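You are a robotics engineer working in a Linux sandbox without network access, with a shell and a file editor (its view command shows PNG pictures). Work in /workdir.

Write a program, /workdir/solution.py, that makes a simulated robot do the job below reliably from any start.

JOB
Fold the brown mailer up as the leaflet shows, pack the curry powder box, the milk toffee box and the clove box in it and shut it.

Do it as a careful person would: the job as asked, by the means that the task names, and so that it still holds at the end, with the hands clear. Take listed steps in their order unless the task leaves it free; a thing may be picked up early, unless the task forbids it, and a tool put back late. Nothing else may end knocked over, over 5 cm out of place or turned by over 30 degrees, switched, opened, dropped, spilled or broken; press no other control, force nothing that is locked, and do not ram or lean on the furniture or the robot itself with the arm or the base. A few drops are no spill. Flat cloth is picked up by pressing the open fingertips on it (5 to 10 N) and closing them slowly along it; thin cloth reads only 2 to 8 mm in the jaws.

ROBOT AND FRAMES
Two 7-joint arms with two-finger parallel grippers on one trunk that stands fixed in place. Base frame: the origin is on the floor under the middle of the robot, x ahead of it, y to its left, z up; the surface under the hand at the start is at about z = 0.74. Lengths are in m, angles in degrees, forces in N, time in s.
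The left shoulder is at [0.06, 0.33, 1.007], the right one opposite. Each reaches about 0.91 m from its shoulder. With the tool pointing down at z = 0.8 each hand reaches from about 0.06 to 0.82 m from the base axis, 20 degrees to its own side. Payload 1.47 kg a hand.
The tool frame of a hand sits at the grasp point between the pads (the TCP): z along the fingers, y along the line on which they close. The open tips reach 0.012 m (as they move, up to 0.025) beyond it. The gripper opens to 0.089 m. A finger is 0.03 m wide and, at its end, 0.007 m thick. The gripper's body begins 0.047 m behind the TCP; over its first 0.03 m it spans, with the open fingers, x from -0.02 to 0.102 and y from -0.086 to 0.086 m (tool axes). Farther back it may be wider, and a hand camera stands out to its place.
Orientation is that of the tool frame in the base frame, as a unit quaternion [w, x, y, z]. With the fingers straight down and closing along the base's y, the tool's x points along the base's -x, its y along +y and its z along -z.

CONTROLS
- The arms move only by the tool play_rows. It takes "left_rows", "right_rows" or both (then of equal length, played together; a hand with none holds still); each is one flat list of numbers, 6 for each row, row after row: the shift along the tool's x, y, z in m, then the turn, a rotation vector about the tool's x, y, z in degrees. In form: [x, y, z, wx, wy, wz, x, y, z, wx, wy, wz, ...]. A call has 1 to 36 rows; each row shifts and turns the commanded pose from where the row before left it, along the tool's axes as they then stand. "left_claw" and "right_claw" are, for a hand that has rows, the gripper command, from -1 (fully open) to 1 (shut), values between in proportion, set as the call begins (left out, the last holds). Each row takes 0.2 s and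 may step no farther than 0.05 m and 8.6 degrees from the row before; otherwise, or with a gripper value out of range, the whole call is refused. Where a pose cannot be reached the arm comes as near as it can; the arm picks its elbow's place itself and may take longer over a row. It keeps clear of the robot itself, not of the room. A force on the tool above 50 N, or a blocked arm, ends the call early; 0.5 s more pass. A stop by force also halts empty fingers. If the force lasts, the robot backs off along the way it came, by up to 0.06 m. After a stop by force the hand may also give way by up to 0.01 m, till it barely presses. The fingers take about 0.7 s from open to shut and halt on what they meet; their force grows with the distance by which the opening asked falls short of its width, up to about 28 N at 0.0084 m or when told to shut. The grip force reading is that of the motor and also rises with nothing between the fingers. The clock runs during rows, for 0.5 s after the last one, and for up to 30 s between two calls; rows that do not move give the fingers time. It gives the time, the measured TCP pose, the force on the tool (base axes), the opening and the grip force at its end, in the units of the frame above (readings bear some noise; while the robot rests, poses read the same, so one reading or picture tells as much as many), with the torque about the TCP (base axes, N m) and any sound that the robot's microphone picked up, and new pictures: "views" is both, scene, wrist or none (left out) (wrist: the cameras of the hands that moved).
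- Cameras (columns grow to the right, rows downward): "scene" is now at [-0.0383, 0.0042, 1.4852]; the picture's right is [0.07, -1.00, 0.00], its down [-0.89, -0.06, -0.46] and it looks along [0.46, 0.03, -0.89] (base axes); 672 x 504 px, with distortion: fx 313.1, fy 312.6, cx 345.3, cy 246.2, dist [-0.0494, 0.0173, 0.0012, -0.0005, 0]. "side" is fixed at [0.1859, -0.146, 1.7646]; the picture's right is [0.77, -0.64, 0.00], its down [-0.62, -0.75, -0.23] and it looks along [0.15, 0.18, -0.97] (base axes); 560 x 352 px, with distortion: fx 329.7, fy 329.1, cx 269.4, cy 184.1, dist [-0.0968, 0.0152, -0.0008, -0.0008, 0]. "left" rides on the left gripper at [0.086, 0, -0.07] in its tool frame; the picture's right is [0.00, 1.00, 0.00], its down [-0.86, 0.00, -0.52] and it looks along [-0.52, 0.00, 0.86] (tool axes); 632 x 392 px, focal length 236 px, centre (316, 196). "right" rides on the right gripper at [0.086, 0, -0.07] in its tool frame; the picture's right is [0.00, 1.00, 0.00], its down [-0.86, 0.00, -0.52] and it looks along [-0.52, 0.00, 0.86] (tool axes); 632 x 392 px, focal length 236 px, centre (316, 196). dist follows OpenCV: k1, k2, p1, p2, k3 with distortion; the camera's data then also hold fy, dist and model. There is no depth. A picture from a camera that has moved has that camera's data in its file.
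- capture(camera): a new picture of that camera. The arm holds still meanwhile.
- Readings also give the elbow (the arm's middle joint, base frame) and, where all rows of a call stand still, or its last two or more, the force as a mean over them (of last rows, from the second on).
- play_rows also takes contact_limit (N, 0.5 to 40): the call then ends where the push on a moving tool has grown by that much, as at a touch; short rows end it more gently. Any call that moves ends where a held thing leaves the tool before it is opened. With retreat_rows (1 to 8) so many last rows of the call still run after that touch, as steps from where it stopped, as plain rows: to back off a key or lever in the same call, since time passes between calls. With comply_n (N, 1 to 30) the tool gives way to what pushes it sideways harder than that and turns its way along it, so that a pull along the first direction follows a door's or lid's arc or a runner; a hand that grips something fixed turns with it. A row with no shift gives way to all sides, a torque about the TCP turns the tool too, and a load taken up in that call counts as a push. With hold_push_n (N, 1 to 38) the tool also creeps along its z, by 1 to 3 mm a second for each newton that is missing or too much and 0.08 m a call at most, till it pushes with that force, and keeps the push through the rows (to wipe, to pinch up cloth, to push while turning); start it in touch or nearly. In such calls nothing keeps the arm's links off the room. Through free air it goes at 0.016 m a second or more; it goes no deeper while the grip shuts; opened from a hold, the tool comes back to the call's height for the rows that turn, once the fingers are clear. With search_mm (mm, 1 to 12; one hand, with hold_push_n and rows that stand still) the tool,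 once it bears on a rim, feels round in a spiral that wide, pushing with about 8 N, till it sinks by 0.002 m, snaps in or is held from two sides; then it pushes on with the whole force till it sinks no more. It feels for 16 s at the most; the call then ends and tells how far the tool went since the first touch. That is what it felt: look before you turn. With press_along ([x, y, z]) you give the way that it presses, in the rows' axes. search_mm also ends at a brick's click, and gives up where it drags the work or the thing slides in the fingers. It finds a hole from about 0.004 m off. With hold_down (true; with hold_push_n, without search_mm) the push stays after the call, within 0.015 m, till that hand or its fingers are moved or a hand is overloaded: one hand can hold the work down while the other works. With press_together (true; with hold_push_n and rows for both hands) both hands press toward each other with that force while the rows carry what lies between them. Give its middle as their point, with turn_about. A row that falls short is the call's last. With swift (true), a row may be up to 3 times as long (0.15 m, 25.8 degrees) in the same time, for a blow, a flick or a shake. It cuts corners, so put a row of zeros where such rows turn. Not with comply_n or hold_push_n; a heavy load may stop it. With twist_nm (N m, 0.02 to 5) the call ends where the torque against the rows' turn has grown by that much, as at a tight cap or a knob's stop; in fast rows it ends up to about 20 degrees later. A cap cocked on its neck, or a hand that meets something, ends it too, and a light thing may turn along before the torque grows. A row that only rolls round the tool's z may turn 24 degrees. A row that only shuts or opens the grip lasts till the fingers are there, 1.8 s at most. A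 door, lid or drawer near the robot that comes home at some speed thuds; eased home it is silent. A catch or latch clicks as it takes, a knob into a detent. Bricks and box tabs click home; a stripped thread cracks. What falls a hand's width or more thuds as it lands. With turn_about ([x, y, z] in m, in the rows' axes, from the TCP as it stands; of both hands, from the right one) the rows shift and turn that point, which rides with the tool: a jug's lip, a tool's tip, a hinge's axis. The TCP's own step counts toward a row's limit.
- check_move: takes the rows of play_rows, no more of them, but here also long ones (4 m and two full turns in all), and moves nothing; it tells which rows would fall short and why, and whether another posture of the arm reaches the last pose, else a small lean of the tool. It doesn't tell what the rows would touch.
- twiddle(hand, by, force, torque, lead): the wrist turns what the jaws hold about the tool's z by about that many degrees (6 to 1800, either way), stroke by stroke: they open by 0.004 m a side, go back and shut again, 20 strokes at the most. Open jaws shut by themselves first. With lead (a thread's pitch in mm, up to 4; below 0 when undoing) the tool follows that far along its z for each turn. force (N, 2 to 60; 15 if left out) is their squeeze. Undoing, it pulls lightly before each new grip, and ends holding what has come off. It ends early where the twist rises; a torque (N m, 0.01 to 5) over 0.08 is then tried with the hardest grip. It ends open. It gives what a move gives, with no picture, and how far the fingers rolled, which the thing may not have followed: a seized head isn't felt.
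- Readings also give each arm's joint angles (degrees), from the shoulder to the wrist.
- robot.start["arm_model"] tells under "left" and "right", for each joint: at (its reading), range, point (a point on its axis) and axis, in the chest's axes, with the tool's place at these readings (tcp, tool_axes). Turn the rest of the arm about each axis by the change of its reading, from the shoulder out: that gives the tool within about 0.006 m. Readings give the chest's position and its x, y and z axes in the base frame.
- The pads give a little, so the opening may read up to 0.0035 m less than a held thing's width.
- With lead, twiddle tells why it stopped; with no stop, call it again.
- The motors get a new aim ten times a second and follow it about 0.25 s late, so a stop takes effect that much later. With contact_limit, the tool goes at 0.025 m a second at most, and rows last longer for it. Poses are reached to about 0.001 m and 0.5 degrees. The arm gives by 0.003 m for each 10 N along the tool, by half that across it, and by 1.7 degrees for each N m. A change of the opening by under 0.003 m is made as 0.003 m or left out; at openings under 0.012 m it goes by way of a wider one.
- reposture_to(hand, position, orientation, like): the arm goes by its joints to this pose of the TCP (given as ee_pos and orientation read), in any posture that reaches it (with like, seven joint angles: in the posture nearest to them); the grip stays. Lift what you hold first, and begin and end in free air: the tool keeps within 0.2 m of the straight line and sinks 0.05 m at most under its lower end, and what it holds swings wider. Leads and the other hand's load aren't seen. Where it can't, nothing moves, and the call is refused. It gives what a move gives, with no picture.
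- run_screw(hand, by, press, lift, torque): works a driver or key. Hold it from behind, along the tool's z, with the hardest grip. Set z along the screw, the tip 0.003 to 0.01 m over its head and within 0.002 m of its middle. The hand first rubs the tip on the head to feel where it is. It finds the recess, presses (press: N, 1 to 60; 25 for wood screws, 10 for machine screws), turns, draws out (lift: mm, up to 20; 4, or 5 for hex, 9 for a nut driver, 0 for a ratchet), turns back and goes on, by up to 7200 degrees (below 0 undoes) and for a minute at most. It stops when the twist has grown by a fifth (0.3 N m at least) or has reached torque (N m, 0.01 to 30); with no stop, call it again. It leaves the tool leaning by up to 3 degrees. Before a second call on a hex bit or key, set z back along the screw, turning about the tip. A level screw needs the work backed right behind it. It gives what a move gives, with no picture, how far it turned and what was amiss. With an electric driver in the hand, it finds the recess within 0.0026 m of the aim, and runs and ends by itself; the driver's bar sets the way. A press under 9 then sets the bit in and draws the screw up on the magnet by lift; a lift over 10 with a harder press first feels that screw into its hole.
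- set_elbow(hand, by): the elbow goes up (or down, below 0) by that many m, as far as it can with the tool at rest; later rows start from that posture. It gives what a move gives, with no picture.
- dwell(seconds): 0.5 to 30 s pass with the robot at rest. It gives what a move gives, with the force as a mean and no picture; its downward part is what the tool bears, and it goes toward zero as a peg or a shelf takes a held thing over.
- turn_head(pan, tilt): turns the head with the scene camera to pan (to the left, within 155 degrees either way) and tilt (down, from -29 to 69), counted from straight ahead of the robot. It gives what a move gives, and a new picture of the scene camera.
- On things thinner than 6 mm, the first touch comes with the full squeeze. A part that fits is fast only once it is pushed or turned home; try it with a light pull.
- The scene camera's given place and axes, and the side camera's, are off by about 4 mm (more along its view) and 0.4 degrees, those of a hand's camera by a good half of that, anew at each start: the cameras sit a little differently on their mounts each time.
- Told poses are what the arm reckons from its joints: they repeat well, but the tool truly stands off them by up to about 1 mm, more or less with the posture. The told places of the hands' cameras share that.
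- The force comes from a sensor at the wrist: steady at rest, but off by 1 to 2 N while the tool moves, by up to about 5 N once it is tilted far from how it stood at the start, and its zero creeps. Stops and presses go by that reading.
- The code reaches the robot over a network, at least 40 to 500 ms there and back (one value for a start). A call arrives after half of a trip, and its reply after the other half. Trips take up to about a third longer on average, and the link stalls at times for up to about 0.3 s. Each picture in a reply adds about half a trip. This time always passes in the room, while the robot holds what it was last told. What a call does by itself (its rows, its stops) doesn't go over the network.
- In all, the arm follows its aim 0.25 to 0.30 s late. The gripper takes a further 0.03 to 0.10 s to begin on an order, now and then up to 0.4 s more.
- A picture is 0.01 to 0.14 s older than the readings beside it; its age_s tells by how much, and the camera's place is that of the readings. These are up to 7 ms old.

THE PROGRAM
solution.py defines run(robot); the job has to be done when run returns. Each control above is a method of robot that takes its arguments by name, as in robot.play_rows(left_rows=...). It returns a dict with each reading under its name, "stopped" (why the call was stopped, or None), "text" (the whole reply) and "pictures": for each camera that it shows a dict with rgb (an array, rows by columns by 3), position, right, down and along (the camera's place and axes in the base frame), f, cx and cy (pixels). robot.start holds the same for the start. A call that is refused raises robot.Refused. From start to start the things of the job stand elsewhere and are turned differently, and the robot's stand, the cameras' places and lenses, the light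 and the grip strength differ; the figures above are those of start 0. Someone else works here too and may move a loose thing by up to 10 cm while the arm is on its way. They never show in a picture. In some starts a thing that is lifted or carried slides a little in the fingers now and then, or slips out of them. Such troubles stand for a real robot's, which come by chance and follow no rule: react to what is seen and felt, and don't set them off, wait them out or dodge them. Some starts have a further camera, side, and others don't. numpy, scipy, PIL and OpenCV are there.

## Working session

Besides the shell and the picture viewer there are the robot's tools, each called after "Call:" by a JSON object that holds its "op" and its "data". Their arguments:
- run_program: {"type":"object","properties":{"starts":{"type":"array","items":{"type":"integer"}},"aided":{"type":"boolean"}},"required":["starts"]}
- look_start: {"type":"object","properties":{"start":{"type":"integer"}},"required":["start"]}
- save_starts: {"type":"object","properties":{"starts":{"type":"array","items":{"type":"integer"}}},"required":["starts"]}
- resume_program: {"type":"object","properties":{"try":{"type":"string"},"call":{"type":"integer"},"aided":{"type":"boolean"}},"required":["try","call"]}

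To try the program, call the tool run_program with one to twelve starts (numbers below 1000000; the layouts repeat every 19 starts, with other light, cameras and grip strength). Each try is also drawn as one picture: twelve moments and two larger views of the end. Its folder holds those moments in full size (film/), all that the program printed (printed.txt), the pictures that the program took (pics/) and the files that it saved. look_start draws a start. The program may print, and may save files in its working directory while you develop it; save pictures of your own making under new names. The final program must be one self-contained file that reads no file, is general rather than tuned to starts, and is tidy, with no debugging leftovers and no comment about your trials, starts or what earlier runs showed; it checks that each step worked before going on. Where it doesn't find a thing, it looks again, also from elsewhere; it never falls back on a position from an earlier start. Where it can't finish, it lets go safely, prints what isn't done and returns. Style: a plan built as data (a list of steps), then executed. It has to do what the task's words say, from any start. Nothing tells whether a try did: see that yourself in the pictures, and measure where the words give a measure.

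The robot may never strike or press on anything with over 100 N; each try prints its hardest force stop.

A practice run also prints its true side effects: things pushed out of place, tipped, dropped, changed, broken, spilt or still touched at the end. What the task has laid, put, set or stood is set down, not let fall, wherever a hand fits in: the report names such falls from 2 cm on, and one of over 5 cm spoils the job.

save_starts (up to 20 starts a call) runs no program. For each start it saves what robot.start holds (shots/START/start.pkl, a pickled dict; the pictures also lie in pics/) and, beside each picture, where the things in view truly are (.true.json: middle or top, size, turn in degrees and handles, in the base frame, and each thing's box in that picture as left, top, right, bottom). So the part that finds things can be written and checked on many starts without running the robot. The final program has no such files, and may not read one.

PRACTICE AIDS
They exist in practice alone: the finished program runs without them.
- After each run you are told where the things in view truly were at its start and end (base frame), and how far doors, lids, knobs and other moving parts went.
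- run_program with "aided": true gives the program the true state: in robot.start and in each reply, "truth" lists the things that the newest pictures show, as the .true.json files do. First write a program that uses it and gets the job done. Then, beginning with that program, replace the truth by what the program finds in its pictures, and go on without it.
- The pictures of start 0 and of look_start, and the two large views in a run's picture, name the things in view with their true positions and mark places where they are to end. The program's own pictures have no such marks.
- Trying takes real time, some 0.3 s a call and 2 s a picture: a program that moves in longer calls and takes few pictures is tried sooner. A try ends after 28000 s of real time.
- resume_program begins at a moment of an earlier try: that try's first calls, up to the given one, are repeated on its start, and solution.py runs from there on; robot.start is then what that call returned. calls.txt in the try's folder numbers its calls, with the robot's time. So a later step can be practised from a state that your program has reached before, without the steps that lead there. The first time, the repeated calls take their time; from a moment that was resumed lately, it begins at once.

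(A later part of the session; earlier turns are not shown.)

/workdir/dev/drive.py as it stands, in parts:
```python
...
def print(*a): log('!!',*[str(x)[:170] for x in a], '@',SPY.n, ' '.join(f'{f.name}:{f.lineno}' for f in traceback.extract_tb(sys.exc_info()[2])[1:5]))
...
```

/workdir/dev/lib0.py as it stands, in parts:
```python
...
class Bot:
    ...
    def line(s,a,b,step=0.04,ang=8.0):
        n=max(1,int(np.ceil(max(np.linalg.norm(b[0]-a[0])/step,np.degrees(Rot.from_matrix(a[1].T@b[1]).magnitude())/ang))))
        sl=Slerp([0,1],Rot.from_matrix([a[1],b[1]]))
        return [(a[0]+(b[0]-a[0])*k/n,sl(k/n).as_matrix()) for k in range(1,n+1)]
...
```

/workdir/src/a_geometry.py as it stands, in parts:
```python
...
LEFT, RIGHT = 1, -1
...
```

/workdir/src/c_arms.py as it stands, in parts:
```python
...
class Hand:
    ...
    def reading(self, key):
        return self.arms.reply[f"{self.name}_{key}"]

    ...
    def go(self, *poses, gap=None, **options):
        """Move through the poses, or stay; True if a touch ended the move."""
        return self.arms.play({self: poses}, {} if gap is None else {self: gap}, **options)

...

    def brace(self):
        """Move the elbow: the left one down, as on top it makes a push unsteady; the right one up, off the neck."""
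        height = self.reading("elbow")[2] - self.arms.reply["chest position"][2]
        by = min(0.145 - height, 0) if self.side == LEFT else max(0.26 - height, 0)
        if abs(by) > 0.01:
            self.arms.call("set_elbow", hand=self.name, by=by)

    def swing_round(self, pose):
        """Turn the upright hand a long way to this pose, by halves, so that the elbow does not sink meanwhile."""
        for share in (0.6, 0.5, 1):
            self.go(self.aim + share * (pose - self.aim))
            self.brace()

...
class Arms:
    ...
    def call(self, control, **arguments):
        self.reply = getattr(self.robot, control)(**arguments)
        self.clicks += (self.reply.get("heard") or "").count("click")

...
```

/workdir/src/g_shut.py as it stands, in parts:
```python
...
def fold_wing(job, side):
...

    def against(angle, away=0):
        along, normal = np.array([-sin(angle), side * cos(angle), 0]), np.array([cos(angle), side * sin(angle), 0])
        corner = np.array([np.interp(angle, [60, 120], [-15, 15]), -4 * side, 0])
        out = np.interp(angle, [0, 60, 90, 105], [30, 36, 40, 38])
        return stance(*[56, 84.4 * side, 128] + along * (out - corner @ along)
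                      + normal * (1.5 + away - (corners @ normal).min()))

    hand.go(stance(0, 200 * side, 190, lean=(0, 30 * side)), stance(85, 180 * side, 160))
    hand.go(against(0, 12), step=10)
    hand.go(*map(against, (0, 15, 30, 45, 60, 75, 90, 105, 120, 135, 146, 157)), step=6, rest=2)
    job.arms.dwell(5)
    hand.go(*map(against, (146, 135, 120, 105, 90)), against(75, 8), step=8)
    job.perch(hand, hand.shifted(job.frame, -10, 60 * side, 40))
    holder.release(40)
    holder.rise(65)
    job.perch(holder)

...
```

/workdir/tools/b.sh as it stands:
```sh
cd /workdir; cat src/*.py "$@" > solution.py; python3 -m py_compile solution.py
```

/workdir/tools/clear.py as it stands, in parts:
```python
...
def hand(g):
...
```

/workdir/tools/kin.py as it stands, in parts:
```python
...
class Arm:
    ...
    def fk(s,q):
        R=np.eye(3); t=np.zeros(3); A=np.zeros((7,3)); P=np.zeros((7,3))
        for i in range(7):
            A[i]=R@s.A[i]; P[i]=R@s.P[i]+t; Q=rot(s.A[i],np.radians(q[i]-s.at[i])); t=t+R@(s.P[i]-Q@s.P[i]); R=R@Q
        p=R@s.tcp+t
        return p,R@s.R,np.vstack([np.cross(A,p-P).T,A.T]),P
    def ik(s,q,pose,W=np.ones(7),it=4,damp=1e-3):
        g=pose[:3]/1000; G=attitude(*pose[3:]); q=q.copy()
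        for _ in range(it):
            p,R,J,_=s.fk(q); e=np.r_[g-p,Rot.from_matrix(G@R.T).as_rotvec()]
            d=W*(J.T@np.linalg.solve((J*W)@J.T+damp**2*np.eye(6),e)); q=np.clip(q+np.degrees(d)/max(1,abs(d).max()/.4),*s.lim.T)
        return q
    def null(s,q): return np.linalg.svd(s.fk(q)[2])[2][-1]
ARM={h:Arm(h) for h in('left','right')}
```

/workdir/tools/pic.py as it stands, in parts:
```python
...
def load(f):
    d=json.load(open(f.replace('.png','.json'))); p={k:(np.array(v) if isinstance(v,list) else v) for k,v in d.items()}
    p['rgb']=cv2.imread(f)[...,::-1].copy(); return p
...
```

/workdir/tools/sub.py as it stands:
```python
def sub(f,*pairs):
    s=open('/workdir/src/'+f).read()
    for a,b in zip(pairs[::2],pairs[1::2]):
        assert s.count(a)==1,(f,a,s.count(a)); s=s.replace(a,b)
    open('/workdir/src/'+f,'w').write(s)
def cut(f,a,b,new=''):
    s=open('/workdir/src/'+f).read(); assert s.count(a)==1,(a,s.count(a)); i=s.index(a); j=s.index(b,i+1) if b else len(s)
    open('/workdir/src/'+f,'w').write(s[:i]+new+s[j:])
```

View /workdir/runs/063_start34/film.png

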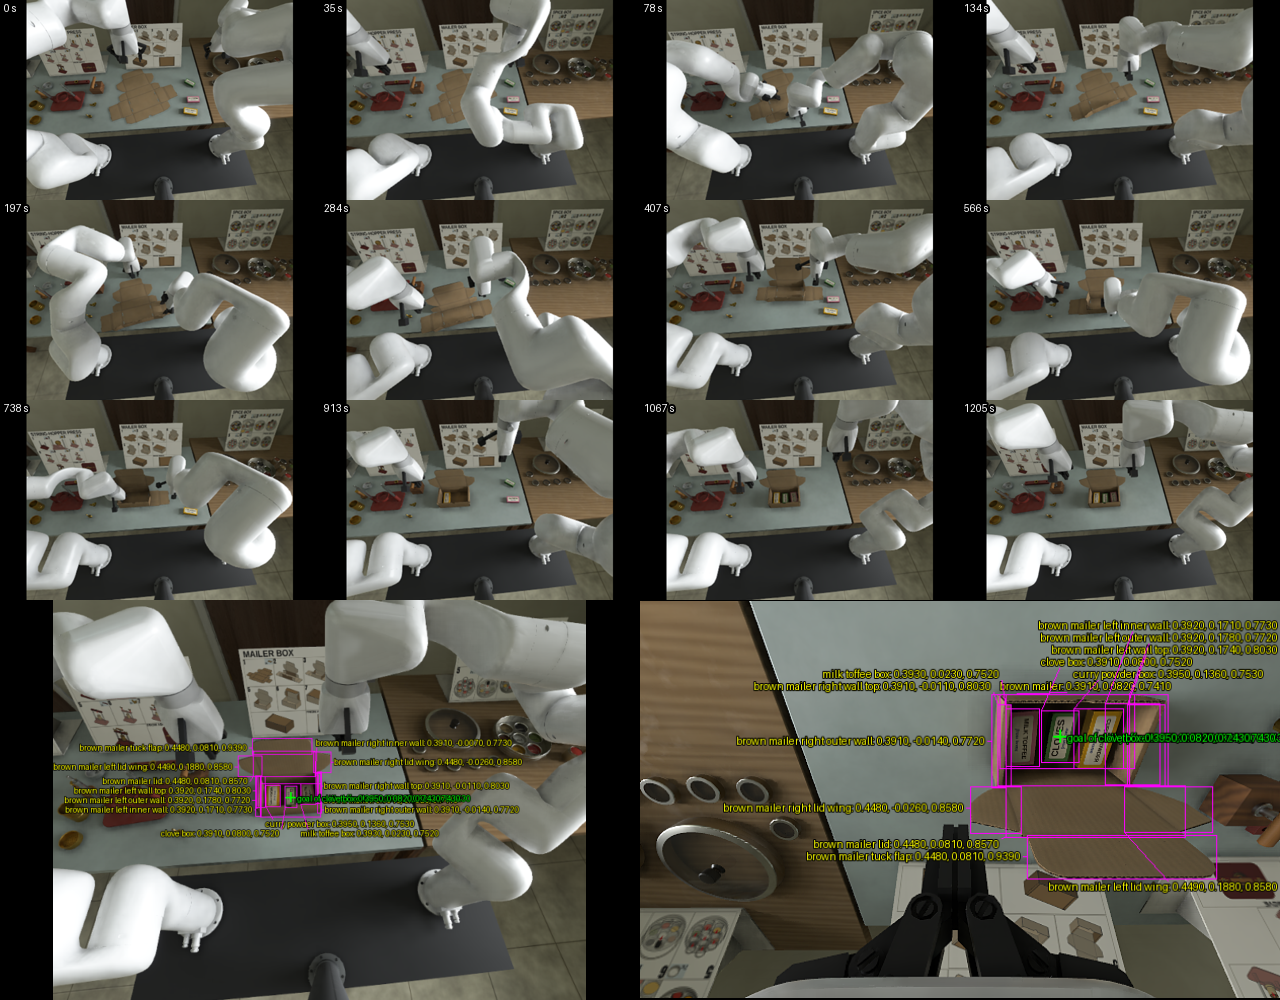

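```bash
cd /workdir && cat tools/j.py; python3 tools/j.py 063_start34 l 557 561; python3 tools/j.py 063_start31 l 0 9999 | grep fold_wing | sed -n 1,5p; cat src/d_table.py
```

```text
import pickle,sys,numpy as np
np.set_printoptions(suppress=True,linewidth=200,precision=0)
T=pickle.load(open(f'/workdir/runs/{sys.argv[1]}/track.pkl','rb')); a,b=int(sys.argv[3]),int(sys.argv[4])
for n,who,h,p,g,J,e,m in T:
    if h[0]==sys.argv[2] and a<=n<=b: print(n,who[:10],np.round(p).astype(int),'J',np.round(J).astype(int),'e',np.round(e*1000).astype(int))
559 fold_wing [ 478  281  914 -180    0   55] J [  85 -100  -83  129  -47   71 -150] e [ 87 623 961]
560 fold_wing [ 483  253  907 -180   -2   54] J [  87 -100  -85  132  -51   66 -148] e [ 97 622 962]
561 let_go [ 480  250  907 -180   -1   54] J [  87 -100  -85  132  -51   66 -148] e [ 98 622 962]
451 fold_wing [ 447  314  913 -176   -4   55] J [  74 -102  -84  134  -47   73 -150] e [ 33 622 953]
452 fold_wing [ 450  253  881 -176   -4   55] J [  79  -98  -91  140  -52   60 -148] e [ 55 625 966]
453 fold_wing [ 395  185  881 -176   -4   55] J [  77  -96  -95  153  -59   51 -139] e [ 44 625 971]
454 fold_wing [ 395  185  881 -176   -4   55] J [  77  -96  -95  154  -59   51 -139] e [ 44 625 971]
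455 fold_wing [ 397  240  881 -176   -4   55] J [  69  -98  -93  151  -53   60 -147] e [  5 619 963]
# ---------------------------------------------------------------- room on the table

# A patch of the mailer's frame that must be free from this height up.
Zone = namedtuple("Zone", "u v height")
# A point of the mailer's frame that must lie between these distances from the shoulder on that side.
Reach = namedtuple("Reach", "side u v least most")
# What a piece of work needs; depth is how far the floor's middle lies behind the table's edge.
Needs = namedtuple("Needs", "depth zones reaches")
SHOULDERS = {LEFT: 60 + 330j, RIGHT: 60 - 330j}
# Where both arms work well on the mailer (x, y, yaw), and the cost that is borne rather than move it.
HANDY_PLACE, HANDY_SPAN, STAYING_WORTH = np.array([395, 150, 0]), np.array([50, 70, 10]), 15


def carried(places, points):
    """For each place (x, y, yaw) of the mailer, where its points (u, v) lie, as complex numbers."""
    return (places[:, :1] + 1j * places[:, 1:2]
            + np.exp(1j * np.radians(places[:, 2:])) * (points[:, 0] + 1j * points[:, 1]))


class Table:
    """How much room there is on the table at several heights, and where its front edge runs."""
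    CELL = 5
    HEIGHTS = (3, 35, 65, 100, 150)

    def __init__(self, views, mailer, boxes):
        self.grid = level_grid(mailer.frame.origin + [100, 0, 0], 600, self.CELL)
        bare = [self.bare(view) for view in views]
        self.edge = self.front_edge(self.seen(views, bare, 0), mailer.frame.origin)
        for view, image in zip(views, bare):
            for body, grow in [(mailer, 5)] + [(box, 13) for box in boxes]:
                image += cv2.dilate(view.silhouette(body), np.ones((grow, grow))) * (view.lit > 0.5)
        free, self.room = self.depth(self.grid) < 12, {}
        for height in self.HEIGHTS:
            free = free | self.seen(views, bare, height)
            self.room[height] = self.distances(ndimage.binary_opening(~free, np.ones((2, 2))))

    @staticmethod
    def bare(view):
        alike = (abs(cv2.blur(view.warmth, (3, 3))) < 0.08) & (abs(cv2.blur(view.green, (3, 3))) < 0.05)
        alike[int(0.87 * view.shape[0]):] = False
        return ndimage.binary_opening(alike & (view.light > -0.9), np.ones((5, 5))).astype(np.float32)

    def seen(self, views, images, height):
        """Where one of the views looks through the point at this height on to bare table."""
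        return np.any([sample(image, view.project(self.grid + [0, 0, height])) > 0.9
                       for view, image in zip(views, images)], 0)

    def front_edge(self, bare, near):
        """Slope and offset of the edge's x over y."""
        bare = ndimage.binary_opening(bare, np.ones((5, 5)))
        x, y = (self.grid[1:][bare[1:] & ~bare[:-1]][:, :2] - [self.CELL / 2, 0]).T
        usable = (abs(x - near[0] + 150) < 150) & (abs(y - near[1]) < 400)
        x, y = x[usable], y[usable]
        if len(x) < 10:
            raise Snag("the table's edge is not to be seen")
        lines = [(slope, offset) for slope in np.arange(-0.3, 0.3, 0.01) for offset in np.unique((x - slope * y) // 3 * 3)]
        slope, offset = max(lines, key=lambda line: np.sum(abs(x - np.polyval(line, y)) < 5))
        close = abs(x - slope * y - offset) < 8
        return np.polyfit(y[close], x[close], 1)

    def depth(self, points):
        """How far the points lie behind the front edge."""
        return points[..., 0] - np.polyval(self.edge, points[..., 1])

    def distances(self, taken):
        return self.CELL * (ndimage.distance_transform_edt(~taken) - ndimage.distance_transform_edt(taken))

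    def box_room(self, boxes):
        taken = np.zeros(self.grid.shape[:2], bool)
        taken[0, 0] = True
        for box in boxes:
            half = np.max(box.panels["box"].outline, 0)
            taken |= np.all(abs(box.frame.from_base(self.grid)[..., :2]) < half, -1)
        return self.distances(taken)

    def least(self, room, places, points):
        """For each place of the mailer, the least room at any of the points that go with it."""
        spots = carried(places, points)
        cells = [np.clip(np.round((part - start) / self.CELL).astype(int), 0, size - 1)
                 for part, start, size in zip((spots.real, spots.imag), self.grid[0, 0], room.shape)]
        return room[tuple(cells)].min(1)

    def crowding(self, places, zones, box_room):
        """For each place of the mailer, a cost for zones that come near fixed things or the boxes."""
        cost = np.zeros(len(places))
        for zone in zones:
            points = np.array([(u, v) for u in np.linspace(*zone.u, int(np.ptp(zone.u) / 14) + 2)
                               for v in np.linspace(*zone.v, int(np.ptp(zone.v) / 14) + 2)])
            on_rim = np.isin(points[:, 0], zone.u) | np.isin(points[:, 1], zone.v)
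            points = np.concatenate([points[on_rim], points[~on_rim][::3]])
            room = self.least(self.room[zone.height], places, points)
            cost += np.maximum(22 - room, 0) ** 2 / 4 + 10 * np.maximum(8 - room, 0) ** 2
            if zone.height == self.HEIGHTS[0]:
                room = self.least(box_room, places, points)
                cost += np.maximum(22 - room, 0) ** 2 / 8 + np.maximum(8 - room, 0) ** 2
        return cost

    def best_place(self, now, needs, footprint, boxes):
        """The place (x, y, yaw) to which the mailer should be drawn for a piece of work, or None if it may stay."""
        box_room = self.box_room(boxes)
        steps = np.mgrid[-160:161:8, -160:161:8, -24:25:4].reshape(3, -1).T
        places = np.vstack([now, steps + [now[0], now[1], 0]])
        cost = np.sum((np.maximum(abs(places - HANDY_PLACE) - HANDY_SPAN, 0) / [5, 5, 1]) ** 2, 1)
        cost += np.sum(((places - HANDY_PLACE) / [40, 60, 4]) ** 2, 1)
        cost += np.maximum(needs.depth - self.depth(places), 0) ** 2
        for reach in needs.reaches:
            distance = abs(carried(places, np.array([[reach.u, reach.v]]))[:, 0] - SHOULDERS[reach.side])
            cost += (distance - np.clip(distance, reach.least, reach.most)) ** 2
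        cost += self.crowding(places, footprint + needs.zones, box_room)
        cost[0] -= STAYING_WORTH
        best = np.argsort(cost)[:1500]
        on_way = [self.crowding(now + share * (places[best] - now), footprint, box_room) for share in (0.2, 0.4, 0.6, 0.8)]
        cost = cost[best] + np.maximum(np.max(on_way, 0) - self.crowding(places[:1], footprint, box_room), 0) / 2
        choice = best[cost.argmin()]
        return places[choice] if choice else None
```

View /workdir/runs/063_start34/film/11_1205s.png

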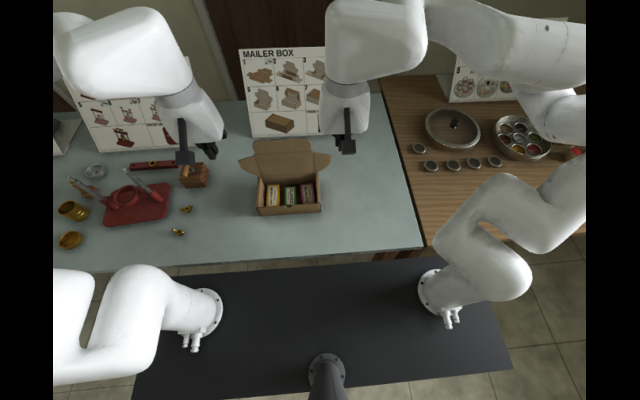

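```bash
cd /workdir && ls tools; cat > /tmp/el.py <<'E'
import pickle,sys,glob,numpy as np,collections
sys.path.insert(0,'/workdir')
S=pickle.load(open(glob.glob('/workdir/shots/*/start.pkl')[0],'rb'))
from scipy.spatial.transform import Rotation as R
np.set_printoptions(suppress=True,linewidth=200,precision=0)
M=S['arm_model']; print(M['left'] if not isinstance(M['left'],dict) else {k:(v if k!='joints' else '') for k,v in M['left'].items()})
js=M['left']['joints'] if 'joints' in M['left'] else None
for j in js or []: print(j)
E
python3 /tmp/el.py | cut -c1-250; python3 - <<'E'
import json
d=json.load(open('/workdir/shots/15/pics/000_scene.true.json')) if __import__('os').path.exists('/workdir/shots/15/pics/000_scene.true.json') else None
if d:
    for t in (d if isinstance(d,list) else d.get('things',d)):
        if 'mailer' not in t['name']: print(t['name'],t.get('centre',t.get('top')),t.get('size'))
E
```

```text
b.sh
caps.py
clear.py
col.py
geo.py
grip.py
j.py
joints.py
jplot.py
kin.py
l.sh
mkcheck.py
mock.py
mont.py
pic.py
r.sh
rig.py
s.sh
scan.py
scan2.py
simall.py
simarm.py
smoke.py
sub.py
sum.sh
swept.py
swiv.py
t1.py
t2.py
t3.py
t4.py
t5.py
t6.py
t7.py
t8.py
tab.py
top.py
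tray.py
{'at': [37.58, -22.14, -15.77, 123.61, -6.02, 77.84, -155.84], 'range': [[-175.0, 175.0], [-116.0, 118.0], [-175.0, 175.0], [-3.0, 181.0], [-175.0, 175.0], [-95.0, 178.0], [-175.0, 175.0]], 'point': [[0.06, 0.33, 0.0], [0.06, 0.33, 0.0], [-0.0275, 0.
curry powder box [0.277, -0.199, 0.75] [0.085, 0.04, 0.02]
milk toffee box [0.361, -0.233, 0.749] [0.08, 0.042, 0.018]
clove box [0.497, -0.236, 0.749] [0.072, 0.036, 0.018]
```

```bash
cd /workdir && cat tools/kin.py | head -40; cat > /tmp/el.py <<'E'
import pickle,sys,glob,numpy as np,collections
from scipy.spatial.transform import Rotation as R
np.set_printoptions(suppress=True,linewidth=200,precision=0)
S=pickle.load(open(glob.glob('/workdir/shots/*/start.pkl')[0],'rb'))
def pts(side,J):
    M=S['arm_model'][side]; P=np.array(M['point'],float); A=np.array(M['axis'],float); P=np.vstack([P,M['tcp']])
    for i in range(7):
        r=R.from_rotvec(A[i]*np.radians(J[i]-M['at'][i])); P[i+1:]=P[i]+r.apply(P[i+1:]-P[i]); A[i+1:]=r.apply(A[i+1:]) if i<6 else A[i+1:]
    return P*1000+[0,0,1007]
low=collections.defaultdict(list)
for run in sorted(glob.glob('/workdir/runs/%s_*'%sys.argv[1])):
    best={}
    for n,who,h,p,g,J,e,m in pickle.load(open(run+'/track.pkl','rb')):
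        P=pts(h,J); line=np.linspace(P[3],P[5],9); line=line[line[:,0]>230]
        if len(line):
            q=line[line[:,2].argmin()]; k=(who,h)
            if k not in best or q[2]<best[k][0][2]: best[k]=(q,P[3],P[5])
    for k,v in best.items(): low[k].append(np.r_[v[0],v[1],v[2]])
for k,v in sorted(low.items(),key=lambda kv:np.min(np.array(kv[1])[:,2]))[:12]:
    v=np.array(v); print(k,'min',v[v[:,2].argmin()].astype(int),'median z',np.median(v[:,2]).round())
E
python3 /tmp/el.py 063
```

```text
import pickle,numpy as np
from scipy.spatial.transform import Rotation as Rot
S0=pickle.load(open('/workdir/shots/9/start.pkl','rb'))
def attitude(az,lu,lv): return Rot.from_rotvec([-lv,lu,0],degrees=True).as_matrix()@Rot.from_euler('z',az,degrees=True).as_matrix()@np.diag([1.,-1,-1])
def rot(a,t):
    K=np.array([[0,-a[2],a[1]],[a[2],0,-a[0]],[-a[1],a[0],0]]); return np.eye(3)+np.sin(t)*K+(1-np.cos(t))*K@K
class Arm:
    def __init__(s,h):
        m=S0['arm_model'][h]; s.at=np.array(m['at'],float); s.P=np.array(m['point'])+[0,0,1.007]; s.A=np.array(m['axis'],float); s.A/=np.linalg.norm(s.A,axis=1)[:,None]
        s.tcp=np.array(m['tcp'])+[0,0,1.007]; R=np.array(m['tool_axes']).T; u,_,v=np.linalg.svd(R); s.R=u@v; s.lim=np.array(m['range'])
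    def fk(s,q):
        R=np.eye(3); t=np.zeros(3); A=np.zeros((7,3)); P=np.zeros((7,3))
        for i in range(7):
            A[i]=R@s.A[i]; P[i]=R@s.P[i]+t; Q=rot(s.A[i],np.radians(q[i]-s.at[i])); t=t+R@(s.P[i]-Q@s.P[i]); R=R@Q
        p=R@s.tcp+t
        return p,R@s.R,np.vstack([np.cross(A,p-P).T,A.T]),P
    def ik(s,q,pose,W=np.ones(7),it=4,damp=1e-3):
        g=pose[:3]/1000; G=attitude(*pose[3:]); q=q.copy()
        for _ in range(it):
            p,R,J,_=s.fk(q); e=np.r_[g-p,Rot.from_matrix(G@R.T).as_rotvec()]
            d=W*(J.T@np.linalg.solve((J*W)@J.T+damp**2*np.eye(6),e)); q=np.clip(q+np.degrees(d)/max(1,abs(d).max()/.4),*s.lim.T)
        return q
    def null(s,q): return np.linalg.svd(s.fk(q)[2])[2][-1]
ARM={h:Arm(h) for h in('left','right')}
('fold_ear', 'left') min [ 353  342  894  229  502 1180  353  342  894] median z 910.0
('fold_ear', 'right') min [ 247  -28  932  -71  -71 1072  247  -28  932] median z 967.0
('lift_side_wall', 'left') min [ 321  479  956   20  617 1074  321  479  956] median z 966.0
('fold_wing', 'right') min [ 281 -522  957  281 -522  957  493 -243  981] median z 964.0
('fold_wing', 'left') min [249 466 975  38 623 964 319 413 978] median z 980.0
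('let_go', 'left') min [ 254  547  989   97  621  962  411  473 1016] median z 1184.0
('pin', 'right') min [ 233   47  995   23 -124 1219  233   47  995] median z 1000.0
('pin', 'left') min [ 392  277  997  179  290 1276  392  277  997] median z 1000.0
('pry', 'left') min [ 531  268  998  282  458 1158  531  268  998] median z 1002.0
('lift_side_wall', 'right') min [ 403 -102  999  129 -131 1217  403 -102  999] median z 1004.0
('grasp', 'right') min [ 511 -132  999  327 -411 1107  511 -132  999] median z 1011.0
('pick_up', 'right') min [ 511 -132  999  327 -411 1107  511 -132  999] median z 1011.0
```

```bash
cd /workdir && cat > /tmp/sw.py <<'E'
import sys,glob,pickle,numpy as np
sys.path.insert(0,'/workdir/tools')
from kin import *
np.set_printoptions(suppress=True,linewidth=200,precision=0)
def raise_to(arm,q,pose,z):
    for _ in range(300):
        e=arm.fk(q)[3][3][2]
        if e>=z: break
        n=arm.null(q); 
        if arm.fk(q+n)[3][3][2]<e: n=-n
        q2=arm.ik(q+2*n,pose)
        if arm.fk(q2)[3][3][2]<=e+1e-5: break
        q=q2
    return q
for run in sorted(glob.glob('/workdir/runs/063_*'))[::3]:
    T=pickle.load(open(run+'/track.pkl','rb'))
    for h in('left','right'):
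        L=[t for t in T if t[1]=='fold_wing' and t[2]==h and abs(t[3][5])>40][:5]
        if len(L)<5: continue
        arm=ARM[h]; q=raise_to(arm,L[0][5].astype(float),L[0][3],float(sys.argv[1])); p=L[0][3]
        for t in (L[0],L[1],L[2],L[4]):
            for s in np.linspace(0,1,8): q=arm.ik(q,p+s*(t[3]-p))
            p=t[3]; P=arm.fk(q)[3]*1000
            if t is L[0] or t is L[2]: print(run[-2:],h[0],q.round().astype(int),'e',P[3].astype(int),'w',P[5].astype(int),'was',t[5].round().astype(int))
E
python3 /tmp/sw.py 1.16
```

```text
23 l [  79  -75  -90  122  -22   69 -175] e [  59  617 1083] w [ 405  570 1051] was [  82 -102  -80  119  -45   83 -157]
23 l [  77  -74  -92  146  -27   48 -167] e [  47  616 1087] w [ 347  450 1011] was [  77  -98  -91  144  -50   62 -149]
23 r [ -61   57   85  136  -10   22 -160] e [ 226 -523 1160] w [ 412 -253 1036] was [ -62   91   90  131  -62   41 -125]
23 r [ -35   53   75  137   -8    0 -153] e [ 286 -428 1173] w [ 354 -133  995] was [ -42   84   80  129  -83   24 -100]
28 l [  62  -66  -87  141  -15   54 -175] e [ -20  590 1126] w [ 319  540 1051] was [  65 -101  -84  138  -47   71 -149]
28 l [  69  -63  -89  160  -17   27 -167] e [  17  591 1142] w [ 287  409 1010] was [  69  -95  -95  156  -61   48 -136]
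28 r [ -49   59   78  115   -2   41 -175] e [ 267 -488 1150] w [ 501 -246 1050] was [ -51   94   94  112  -51   56 -144]
28 r [ -36   57   76  126   -2   19 -169] e [ 295 -437 1154] w [ 416 -140 1012] was [ -41   91   86  121  -63   38 -128]
32 l [  78  -75  -90  123  -22   68 -175] e [  54  617 1084] w [ 400  570 1050] was [  80  -97  -82  121  -41   80 -159]
32 l [  76  -73  -92  147  -27   47 -167] e [  43  615 1089] w [ 342  449 1010] was [  76 -100  -91  144  -52   64 -148]
32 r [ -62   57   85  137  -10   20 -160] e [ 223 -525 1160] w [ 407 -255 1034] was [ -63   90   90  132  -63   40 -124]
32 r [ -35   53   76  138   -8   -1 -153] e [ 285 -428 1174] w [ 351 -133  995] was [-42  83  80 129 -84  24 -98]
38 l [  61  -65  -86  146  -13   49 -175] e [ -21  585 1135] w [ 311  513 1048] was [  64 -101  -85  142  -49   67 -147]
38 l [  72  -60  -87  164  -14   22 -167] e [  32  586 1155] w [ 277  382 1009] was [  72  -93  -97  158  -64   44 -132]
38 r [ -57   59   81  121   -4   42 -175] e [ 241 -515 1151] w [ 483 -282 1049] was [ -58   99   96  117  -54   61 -142]
38 r [ -45   57   79  134   -3   20 -169] e [ 274 -471 1157] w [ 398 -176 1011] was [ -50   98   88  128  -69   44 -126]
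```

```bash
cd /workdir && for r in runs/063_* runs/061_start19 runs/059_start0; do echo -n "${r: -7} "; sed -n '/^== 1 /,/^== 2 /p' $r/log.txt | grep ELBOW | head -1 | cut -c18-120 | tr '\n' ' '; sed -n '/^== 1 /,/^== 2 /p' $r/log.txt | grep -o "([0-9]*)" | tr -d '()' | sort -n | sed -n '1p;$p' | tr '\n' ' '; echo; done; sed -n '/^== 1 /,/^== 2 /p' runs/063_start38/log.txt | grep "ELBOW\|pin" | cut -c1-130
```

```text
start23 0.10 [ 203.  251. 1256.] [ 202.  264. 1260.] [ 38.  24. -43. 114.  42.  81. -48.] 25 27 
start26 0.10 [  57.  333. 1305.] [  56.  334. 1305.] [ 20. -11.  -2. 153.  52.  46. -20.] 24 27 
start27 0.10 [  40.  373. 1301.] [  40.  373. 1301.] [ 31. -16. -31. 155.  37.  50. -20.] 25 28 
start28 0.10 [  83.  348. 1303.] [  83.  348. 1303.] [ 38.  -7. -33. 146.  38.  57. -28.] 24 27 
start29 0.10 [  47.  348. 1304.] [  47.  348. 1304.] [ 24. -14. -12. 156.  60.  33.  -9.] 24 27 
start31 0.10 [  49.  333. 1304.] [  48.  333. 1304.] [ 18. -12.   1. 154.  54.  45. -18.] 24 27 
start32 0.10 [ 117.  325. 1299.] [ 117.  325. 1299.] [ 31.   1. -29. 139.  49.  52. -22.] 24 27 
start34 0.10 [  66.  331. 1305.] [  66.  331. 1305.] [ 22.  -9.  -3. 152.  61.  36. -12.] 25 27 
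start36 0.10 [ 105.  327. 1301.] [ 104.  327. 1301.] [ 24.  -2. -17. 143.  54.  44. -16.] 24 27 
start38 0.10 [ -52.  314. 1282.] [ -53.  314. 1282.] [ -2. -32.  13. 171.  66.  41.  -9.] 24 28 
start39 0.10 [ 178.  251. 1269.] [ 181.  275. 1273.] [ 36.  17. -30. 118.  35.  77. -46.] 24 28 
start40 0.10 [ -20.  347. 1293.] [ -21.  347. 1293.] [  6. -26.  -8. 166.  46.  47. -17.] 25 28 
start19 0.10 [ -47.  357. 1284.] [ -47.  358. 1283.] [ 13. -32.  -2. 172.  59.  34.  -4.] 23 28 
_start0 24 27 
   ELBOW 33 left 0.10 [ -52.  314. 1282.] [ -53.  314. 1282.] [ -2. -32.  13. 171.  66.  41.  -9.]
34 pin l[29. 20.1 39.5] F[0.2 0.2 0.2]  
35 pin l[29.6 19.8 12.2] F[0.3 0.1 0.2]  
36 pin l[29.4 20. 7.4] F[0.1 0.5 0.7] TOUCH 
37 pin l[29.4 19.8 5. ] F[-5.8 5.3 22.1]  
   ELBOW 78 left 0.10 [ -49.  308. 1283.] [ -49.  308. 1283.] [ -4. -32.  15. 170.  67.  42.  -9.]
79 pin l[28.2 19.6 39.7] F[0.1 0.4 0.1]  
80 pin l[27.9 19.8 12.6] F[0.2 0.3 -0.2]  
81 pin l[28. 19.6 7.6] F[0.4 0.7 1.8] TOUCH 
82 pin l[28.1 20.9 3.6] F[-4.5 6.1 21.4]  
   ELBOW 123 left 0.10 [ -50.  308. 1283.] [ -50.  308. 1283.] [ -4. -32.  15. 170.  67.  42. -10.]
124 pin l[28.1 20.6 39.8] F[-0.1 0.4 0.1]  
125 pin l[27.9 20.8 13.1] F[0.1 0.3 0.1]  
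126 pin l[28.7 20.3 7.1] F[0.1 1.2 1.6] TOUCH 
127 pin l[28.7 20.1 5.1] F[-5. 5. 22.7]  
```

```bash
cd /workdir && python3 - <<'E'
exec(open('tools/sub.py').read())
cut('c_arms.py','    def brace(self):','    def swing_round','''    def keep_elbow(self, lowest=-1, highest=1):
        """Bring the elbow between these heights (m) over the shoulder."""
        height = self.reading("elbow")[2] - self.arms.reply["chest position"][2]
        by = np.clip(height, lowest, highest) - height
        if abs(by) > 0.01:
            self.arms.call("set_elbow", hand=self.name, by=float(by))

    def brace(self):
        """Move the elbow: the left one down, as on top it makes a push unsteady; the right one up, off the neck."""
        self.keep_elbow(*((-1, 0.145) if self.side == LEFT else (0.26, 1)))

''')
sub('g_shut.py','''    hand.go(stance(0, 200 * side, 190, lean=(0, 30 * side)), stance(85, 180 * side, 160))
''','''    hand.go(stance(0, 200 * side, 230, lean=(0, 30 * side)), stance(60, 180 * side, 230))
    hand.keep_elbow(lowest=0.08)
    hand.go(stance(85, 180 * side, 160))
''')
E
cat > /tmp/static.py <<'E'

UNTIL=2
def _bd(self,force,rest=8):
    self.go(self.aim-[0,0,0.3*force,0,0,0],step=2,rest=3,exact=False)
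Hand.bear_down=_bd
E
sh tools/b.sh dev/hook.py dev/drive.py /tmp/static.py
```

```text
(no output)
```

Call:
{"op": "run_program", "data": {"starts": [38], "aided": true}}

```text
start 38: the program ran to its end; ended at 347 s after 157 calls; force stops 0; side effects: none; picture: runs/064_start38/film.png
truly, at the start (base frame, m): brown mailer middle [0.329, 0.158, 0.741], turned -57.0 degrees; curry powder box middle [0.385, -0.202, 0.75], turned 142.0 degrees; brown mailer inside top [0.332, 0.16, 0.743], turned -57.0 degrees; milk toffee box middle [0.482, -0.196, 0.749], turned 102.0 degrees; clove box middle [0.242, -0.149, 0.749], turned -91.0 degrees; cup lid middle [0.567, -0.35, 0.746], turned 90.0 degrees; cup lid middle [0.485, -0.372, 0.746], turned 90.0 degrees; cup lid middle [0.481, -0.454, 0.746], turned 90.0 degrees; box cover middle [0.65, -0.502, 0.767], turned 90.0 degrees; brown mailer right back ear middle [0.465, 0.106, 0.741], turned to 0.0 degrees (shut 90.0, open 0.0); brown mailer back wall middle [0.402, 0.205, 0.741], turned to -0.0 degrees (shut 90.0, open 0.0); brown mailer right outer wall middle [0.398, 0.052, 0.741], turned to -0.0 degrees (shut 90.0, open 0.0); brown mailer right lid wing middle [0.532, 0.162, 0.741], turned to 0.0 degrees (shut 90.0, open 0.0); cup lid middle [0.485, -0.535, 0.746], turned 90.0 degrees; brown mailer right wall top middle [0.416, 0.023, 0.741], turned to 0.0 degrees (shut 90.0, open 0.0); brown mailer lid middle [0.473, 0.252, 0.741], turned to -0.0 degrees (shut 90.0, open 0.0)
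truly, at the end (base frame, m): brown mailer middle [0.379, 0.194, 0.741], turned -48.0 degrees; curry powder box middle [0.385, -0.202, 0.75], turned 142.0 degrees; brown mailer inside top [0.382, 0.197, 0.743], turned -48.0 degrees; milk toffee box middle [0.482, -0.196, 0.749], turned 102.0 degrees; clove box middle [0.242, -0.149, 0.749], turned -91.0 degrees; brown mailer right wall top middle [0.486, 0.074, 0.742], turned to 0.0 degrees (shut 90.0, open 0.0); brown mailer left wall top middle [0.273, 0.314, 0.742], turned to -0.0 degrees (shut 90.0, open 0.0); brown mailer right outer wall middle [0.463, 0.1, 0.742], turned to 0.0 degrees (shut 90.0, open 0.0); brown mailer left outer wall middle [0.295, 0.289, 0.742], turned to 0.0 degrees (shut 90.0, open 0.0); brown mailer right inner wall middle [0.508, 0.05, 0.742], turned to -0.0 degrees (shut 90.0, open 0.0); brown mailer right front ear middle [0.393, 0.05, 0.742], turned to 0.0 degrees (shut 90.0, open 0.0); brown mailer left inner wall middle [0.251, 0.339, 0.742], turned to -0.0 degrees (shut 90.0, open 0.0); brown mailer left front ear middle [0.237, 0.225, 0.742], turned to 0.0 degrees (shut 90.0, open 0.0); brown mailer right back ear middle [0.521, 0.163, 0.742], turned to 0.0 degrees (shut 90.0, open 0.0); brown mailer left back ear middle [0.365, 0.339, 0.742], turned to 0.0 degrees (shut 90.0, open 0.0); brown mailer front wall middle [0.314, 0.137, 0.742], turned to 0.0 degrees (shut 90.0, open 0.0)
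truly, parts that move: brown mailer right back ear turns from 90 (shut) to 0 (open) degrees: 0 at the start, 0 to 0 on the way, 0 at the end; brown mailer back wall turns from 90 (shut) to 0 (open) degrees: -0 at the start, -0 to 1.4 on the way, 0 at the end; brown mailer right outer wall turns from 90 (shut) to 0 (open) degrees: -0 at the start, -0 to -0 on the way, 0 at the end; brown mailer right lid wing turns from 90 (shut) to 0 (open) degrees: 0 at the start, 0 to 0 on the way, 0 at the end; brown mailer right wall top turns from 90 (shut) to 0 (open) degrees: 0 at the start, 0 to 0 on the way, 0 at the end; brown mailer lid turns from 90 (shut) to 0 (open) degrees: -0 at the start, -0 to -0 on the way, 0 at the end; brown mailer left back ear turns from 90 (shut) to 0 (open) degrees: 0 at the start, 0 to 0 on the way, 0 at the end; brown mailer left lid wing turns from 90 (shut) to 0 (open) degrees: 0 at the start, 0 to 0 on the way, 0 at the end
```

```bash
cd /workdir; sed -n '/^== 1 /,$p' runs/064_start38/log.txt | cut -c1-120 | sed -n 6,40p
```

```text
28 perch l[-20.4 150.7 318.9] F[0.4 -0.1 0. ] g0.0  
29 perch l[148.7 226. 320.2] F[-0. -0.2 0.2]  
31 perch l[-20.7 149.3 200.7] F[0.3 0.1 0. ]  
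32 raise_front_wall l[30.5 19.6 100.1] F[0.3 0.3 -0.1]  
   ELBOW 33 left 0.10 [ -53.  315. 1282.] [ -54.  315. 1282.] [ -2. -32.  13. 171.  66.  42.  -8.]
34 pin l[26.6 19.2 40.2] F[0.2 0.3 -0.1]  
35 pin l[26. 19.8 13.2] F[0.4 0.4 -0.1]  
36 pin l[27.1 19.8 7.4] F[0.7 0.5 1.1] TOUCH 
37 _bd l[27.4 20.1 5.1] F[-4.8 4.4 18.8]  
   >> 38 r [329.4 155.7  33.4] err [-0.2 -1.9  0.3] sup 0.80 [0.3 0.3 0.1] 
39 raise_front_wall (18) r[-139.6 -41.6 59.7] F[0.4 0.4 0.1] g40.0  
40 pry (18) r[-140.9 -40.2 32.2] F[0.5 0. -0.2] g40.0  
41 pry (18) r[-140.8 -40.9 6.5] F[0.5 0.2 -0.1]  
42 pry r[-140.2 -40.3 0.1] F[0.2 0.6 0.8] TOUCH 
43 pry r[-141. -41.3 0.2] F[0.5 0.2 0. ]  
44 pry r[-132.3 -41.5 0.1] F[-0.1 0.2 -0.6] TOUCH 
45 pry r[-126.7 -41.8 -0. ] F[-1.9 -0.3 0.8]  
46 pry r[-112.1 -42.9 4.9] F[-0.4 0.1 0.1]  
47 pry r[-90.6 -40.5 4.8] F[-1.8 -0. 3.2]  
48 pry r[-76.4 -44. 3.9] F[-2.7 -1.5 6. ]  
49 pry r[-70.1 -40.5 2.7] F[-3.7 -0.7 7.8]  
50 lift_edge r[-46.9 -42.7 14.5] F[0.3 -0.2 -0.2]  
51 lift_edge r[-13.7 -42.1 27.7] F[0.2 -0.1 0. ]  
52 lift_edge r[19.1 -41.8 37.2] F[0.1 0.4 0. ]  
53 raise_front_wall r[-31.1 -41.8 38.9] F[0.2 0.2 -0.2]  
54 raise_front_wall r[-22.8 -42. 28.4] F[0.5 -0.1 -0.4]  
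55 raise_front_wall l[27.4 20.8 6.8] F[-0.1 0.5 2. ] r[-22.9 -42. 28.5] F[0.5 -0.1 -0.4]  
56 raise_front_wall r[-105. -42. 74.7] F[-0.1 -0.1 -0.3]  
57 perch r[-20.3 -150.1 199.5] F[0.5 -0.1 -0.4] g0.0  
58 perch r[-148.6 -224.7 319. ] F[0. 0.2 -0.1]  
60 perch r[-19.9 -150.9 200.5] F[0.6 -0. -0.5]  
61 raise_front_wall l[27.5 21.1 106.7] F[0. 0.2 0.2]  
62 perch l[-20. 150.2 199.2] F[0.1 -0.1 0.3] g0.0  
63 perch l[149.1 226. 319.1] F[-0.1 0.6 0. ]  
65 perch l[-19.7 150.8 199.6] F[0.1 0.1 0.1]  
```

```bash
cd /workdir && sed -n '/^== 8 /,/^== 9 /p' runs/063_start27/log.txt | grep "GRASP\|^!!\|PLACE" | cut -c1-150 | head -40; cat tools/smoke.py | head -20; sed -n '/^def find_box/,$p' src/b_vision.py
```

```text
   PLACE [443.7 233.4   3.4] -> None crowding [0.] [0.] depth [198.6]
   GRASP milk toffee box [20.5  0.  62. ] [369.7 -70.7  20.5] err [ 0.7 -0.7  0.5]
   GRASP milk toffee box [199.4   0.   62. ] [368.4 -72.4  19.4] err [-0.6 -2.4 -0.6]
   GRASP milk toffee box [20.3  0.  62. ] [369.3 -70.5  20.3] err [ 0.3 -0.5  0.3]
   GRASP milk toffee box [199.7   0.   62. ] [369.  -72.5  19.7] err [-0.  -2.5 -0.3]
   GRASP milk toffee box [20.3  0.  62. ] [369.7 -70.9  20.3] err [ 0.7 -0.9  0.3]
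!! pack the milk toffee box: the milk toffee box does not stay in sight @ 420 pack:1358 pick_up:1346
   PLACE [443.6 233.6   3.5] -> None crowding [0.] [0.] depth [198.5]
   GRASP milk toffee box [20.7  0.  62. ] [369.5 -71.   20.7] err [ 0.5 -1.   0.7]
   GRASP milk toffee box [199.9   0.   62. ] [368.5 -72.3  19.9] err [-0.5 -2.3 -0.1]
   GRASP milk toffee box [20.1  0.  62. ] [369.8 -70.6  20.1] err [ 0.8 -0.6  0.1]
   GRASP milk toffee box [199.8   0.   62. ] [368.7 -72.3  19.8] err [-0.3 -2.3 -0.2]
   GRASP milk toffee box [20.  0. 62.] [369.8 -70.6  20. ] err [ 0.8 -0.6  0. ]
!! pack the milk toffee box: the milk toffee box does not stay in sight @ 457 pack:1358 pick_up:1346
   PLACE [443.6 233.6   3.6] -> None crowding [0.] [0.] depth [198.5]
   GRASP milk toffee box [20.7  0.  62. ] [369.5 -70.4  20.7] err [ 0.5 -0.4  0.7]
   GRASP milk toffee box [199.6   0.   62. ] [368.3 -72.2  19.6] err [-0.7 -2.2 -0.4]
   GRASP milk toffee box [199.9   0.   62. ] [369.9 -70.8  19.9] err [ 0.9 -0.8 -0.1]
"""Runs the built solution.py (with hooks) against a kinematic stand-in that replays pictures: catches slips in the hooks."""
import sys,os,pickle,glob,numpy as np; sys.path.insert(0,'/workdir/tools'); os.chdir('/workdir')
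G={}; exec(open('tools/caps.py').read(),G)
C=G['caps']('049_start9'); S=pickle.load(open('shots/9/start.pkl','rb'))
from scipy.spatial.transform import Rotation
class Mock:
    class Refused(Exception): pass
    def __init__(s): s.start=dict(S); s.r=dict(S); s.k={c:[x['p'] for x in C if x['cam']==c] for c in('left','right','scene')}; s.n=0
    def play_rows(s,**k):
        r=s.r=dict(s.r,pictures={}); r['stopped']=None; s.n+=1
        if s.n>60: raise RuntimeError('enough')
        for h in('left','right'):
            if h+'_rows' not in k: continue
            rows=np.reshape(k[h+'_rows'],(-1,6)); p=np.array(r[h+'_ee_pos']); R=Rotation.from_quat(np.roll(r[h+'_orientation'],-1))
            for q in rows:
                if k.get('contact_limit',9)<=3 and p[2]<0.7685: break
                p=p+R.apply(q[:3]); R=R*Rotation.from_rotvec(q[3:],degrees=True)
            r[h+'_ee_pos']=p; r[h+'_orientation']=np.roll(R.as_quat(),1)
            if h+'_claw' in k: r[h+'_finger_gap']=np.interp(k[h+'_claw'],[-1,0,.6,1],[88.9,44.5,17.5,0])/1000
        if k.get('contact_limit',9)<=3: r['stopped']='as much as'
def find_box(name, view, mailer, middle, span):
    """The box of this name within span of middle (a point on what it lies on), or None."""
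    kind = BOXES[name]
    grid = level_grid(middle + [0, 0, kind.height / 2], span, 2)
    outline = mirrored([(-kind.length / 2, kind.width / 2), (kind.length / 2, kind.width / 2)])
    box, best = Body({"box": Panel(None, (0, 0), 0, outline)}, kind.height, middle[2]), Fit(None, 0.5, {})
    for blobs in map(filled, box_colours(name, view, mailer)):
        labels, count = ndimage.label(sample(blobs, view.project(grid)) > 0.5)
        for index in range(1, count + 1):
            (x, y), sides, yaw = cv2.minAreaRect(grid[labels == index][:, :2].astype(np.float32))
            if abs(max(sides) - kind.length - 10) < 30 and abs(min(sides) - kind.width - 10) < 30:
                guess = box.changed({"x": x, "y": y, "yaw": yaw + 90 * (sides[0] < sides[1])})
                found = fit(guess, [view], {"x": 15, "y": 15, "yaw": 20}, lambda _: (blobs, blobs), slack=2.5)
                if view.shows(found.body):
                    best = max(best, found, key=lambda trial: trial.support)
        if best.support > 0.85:
            break
    return best.body
```

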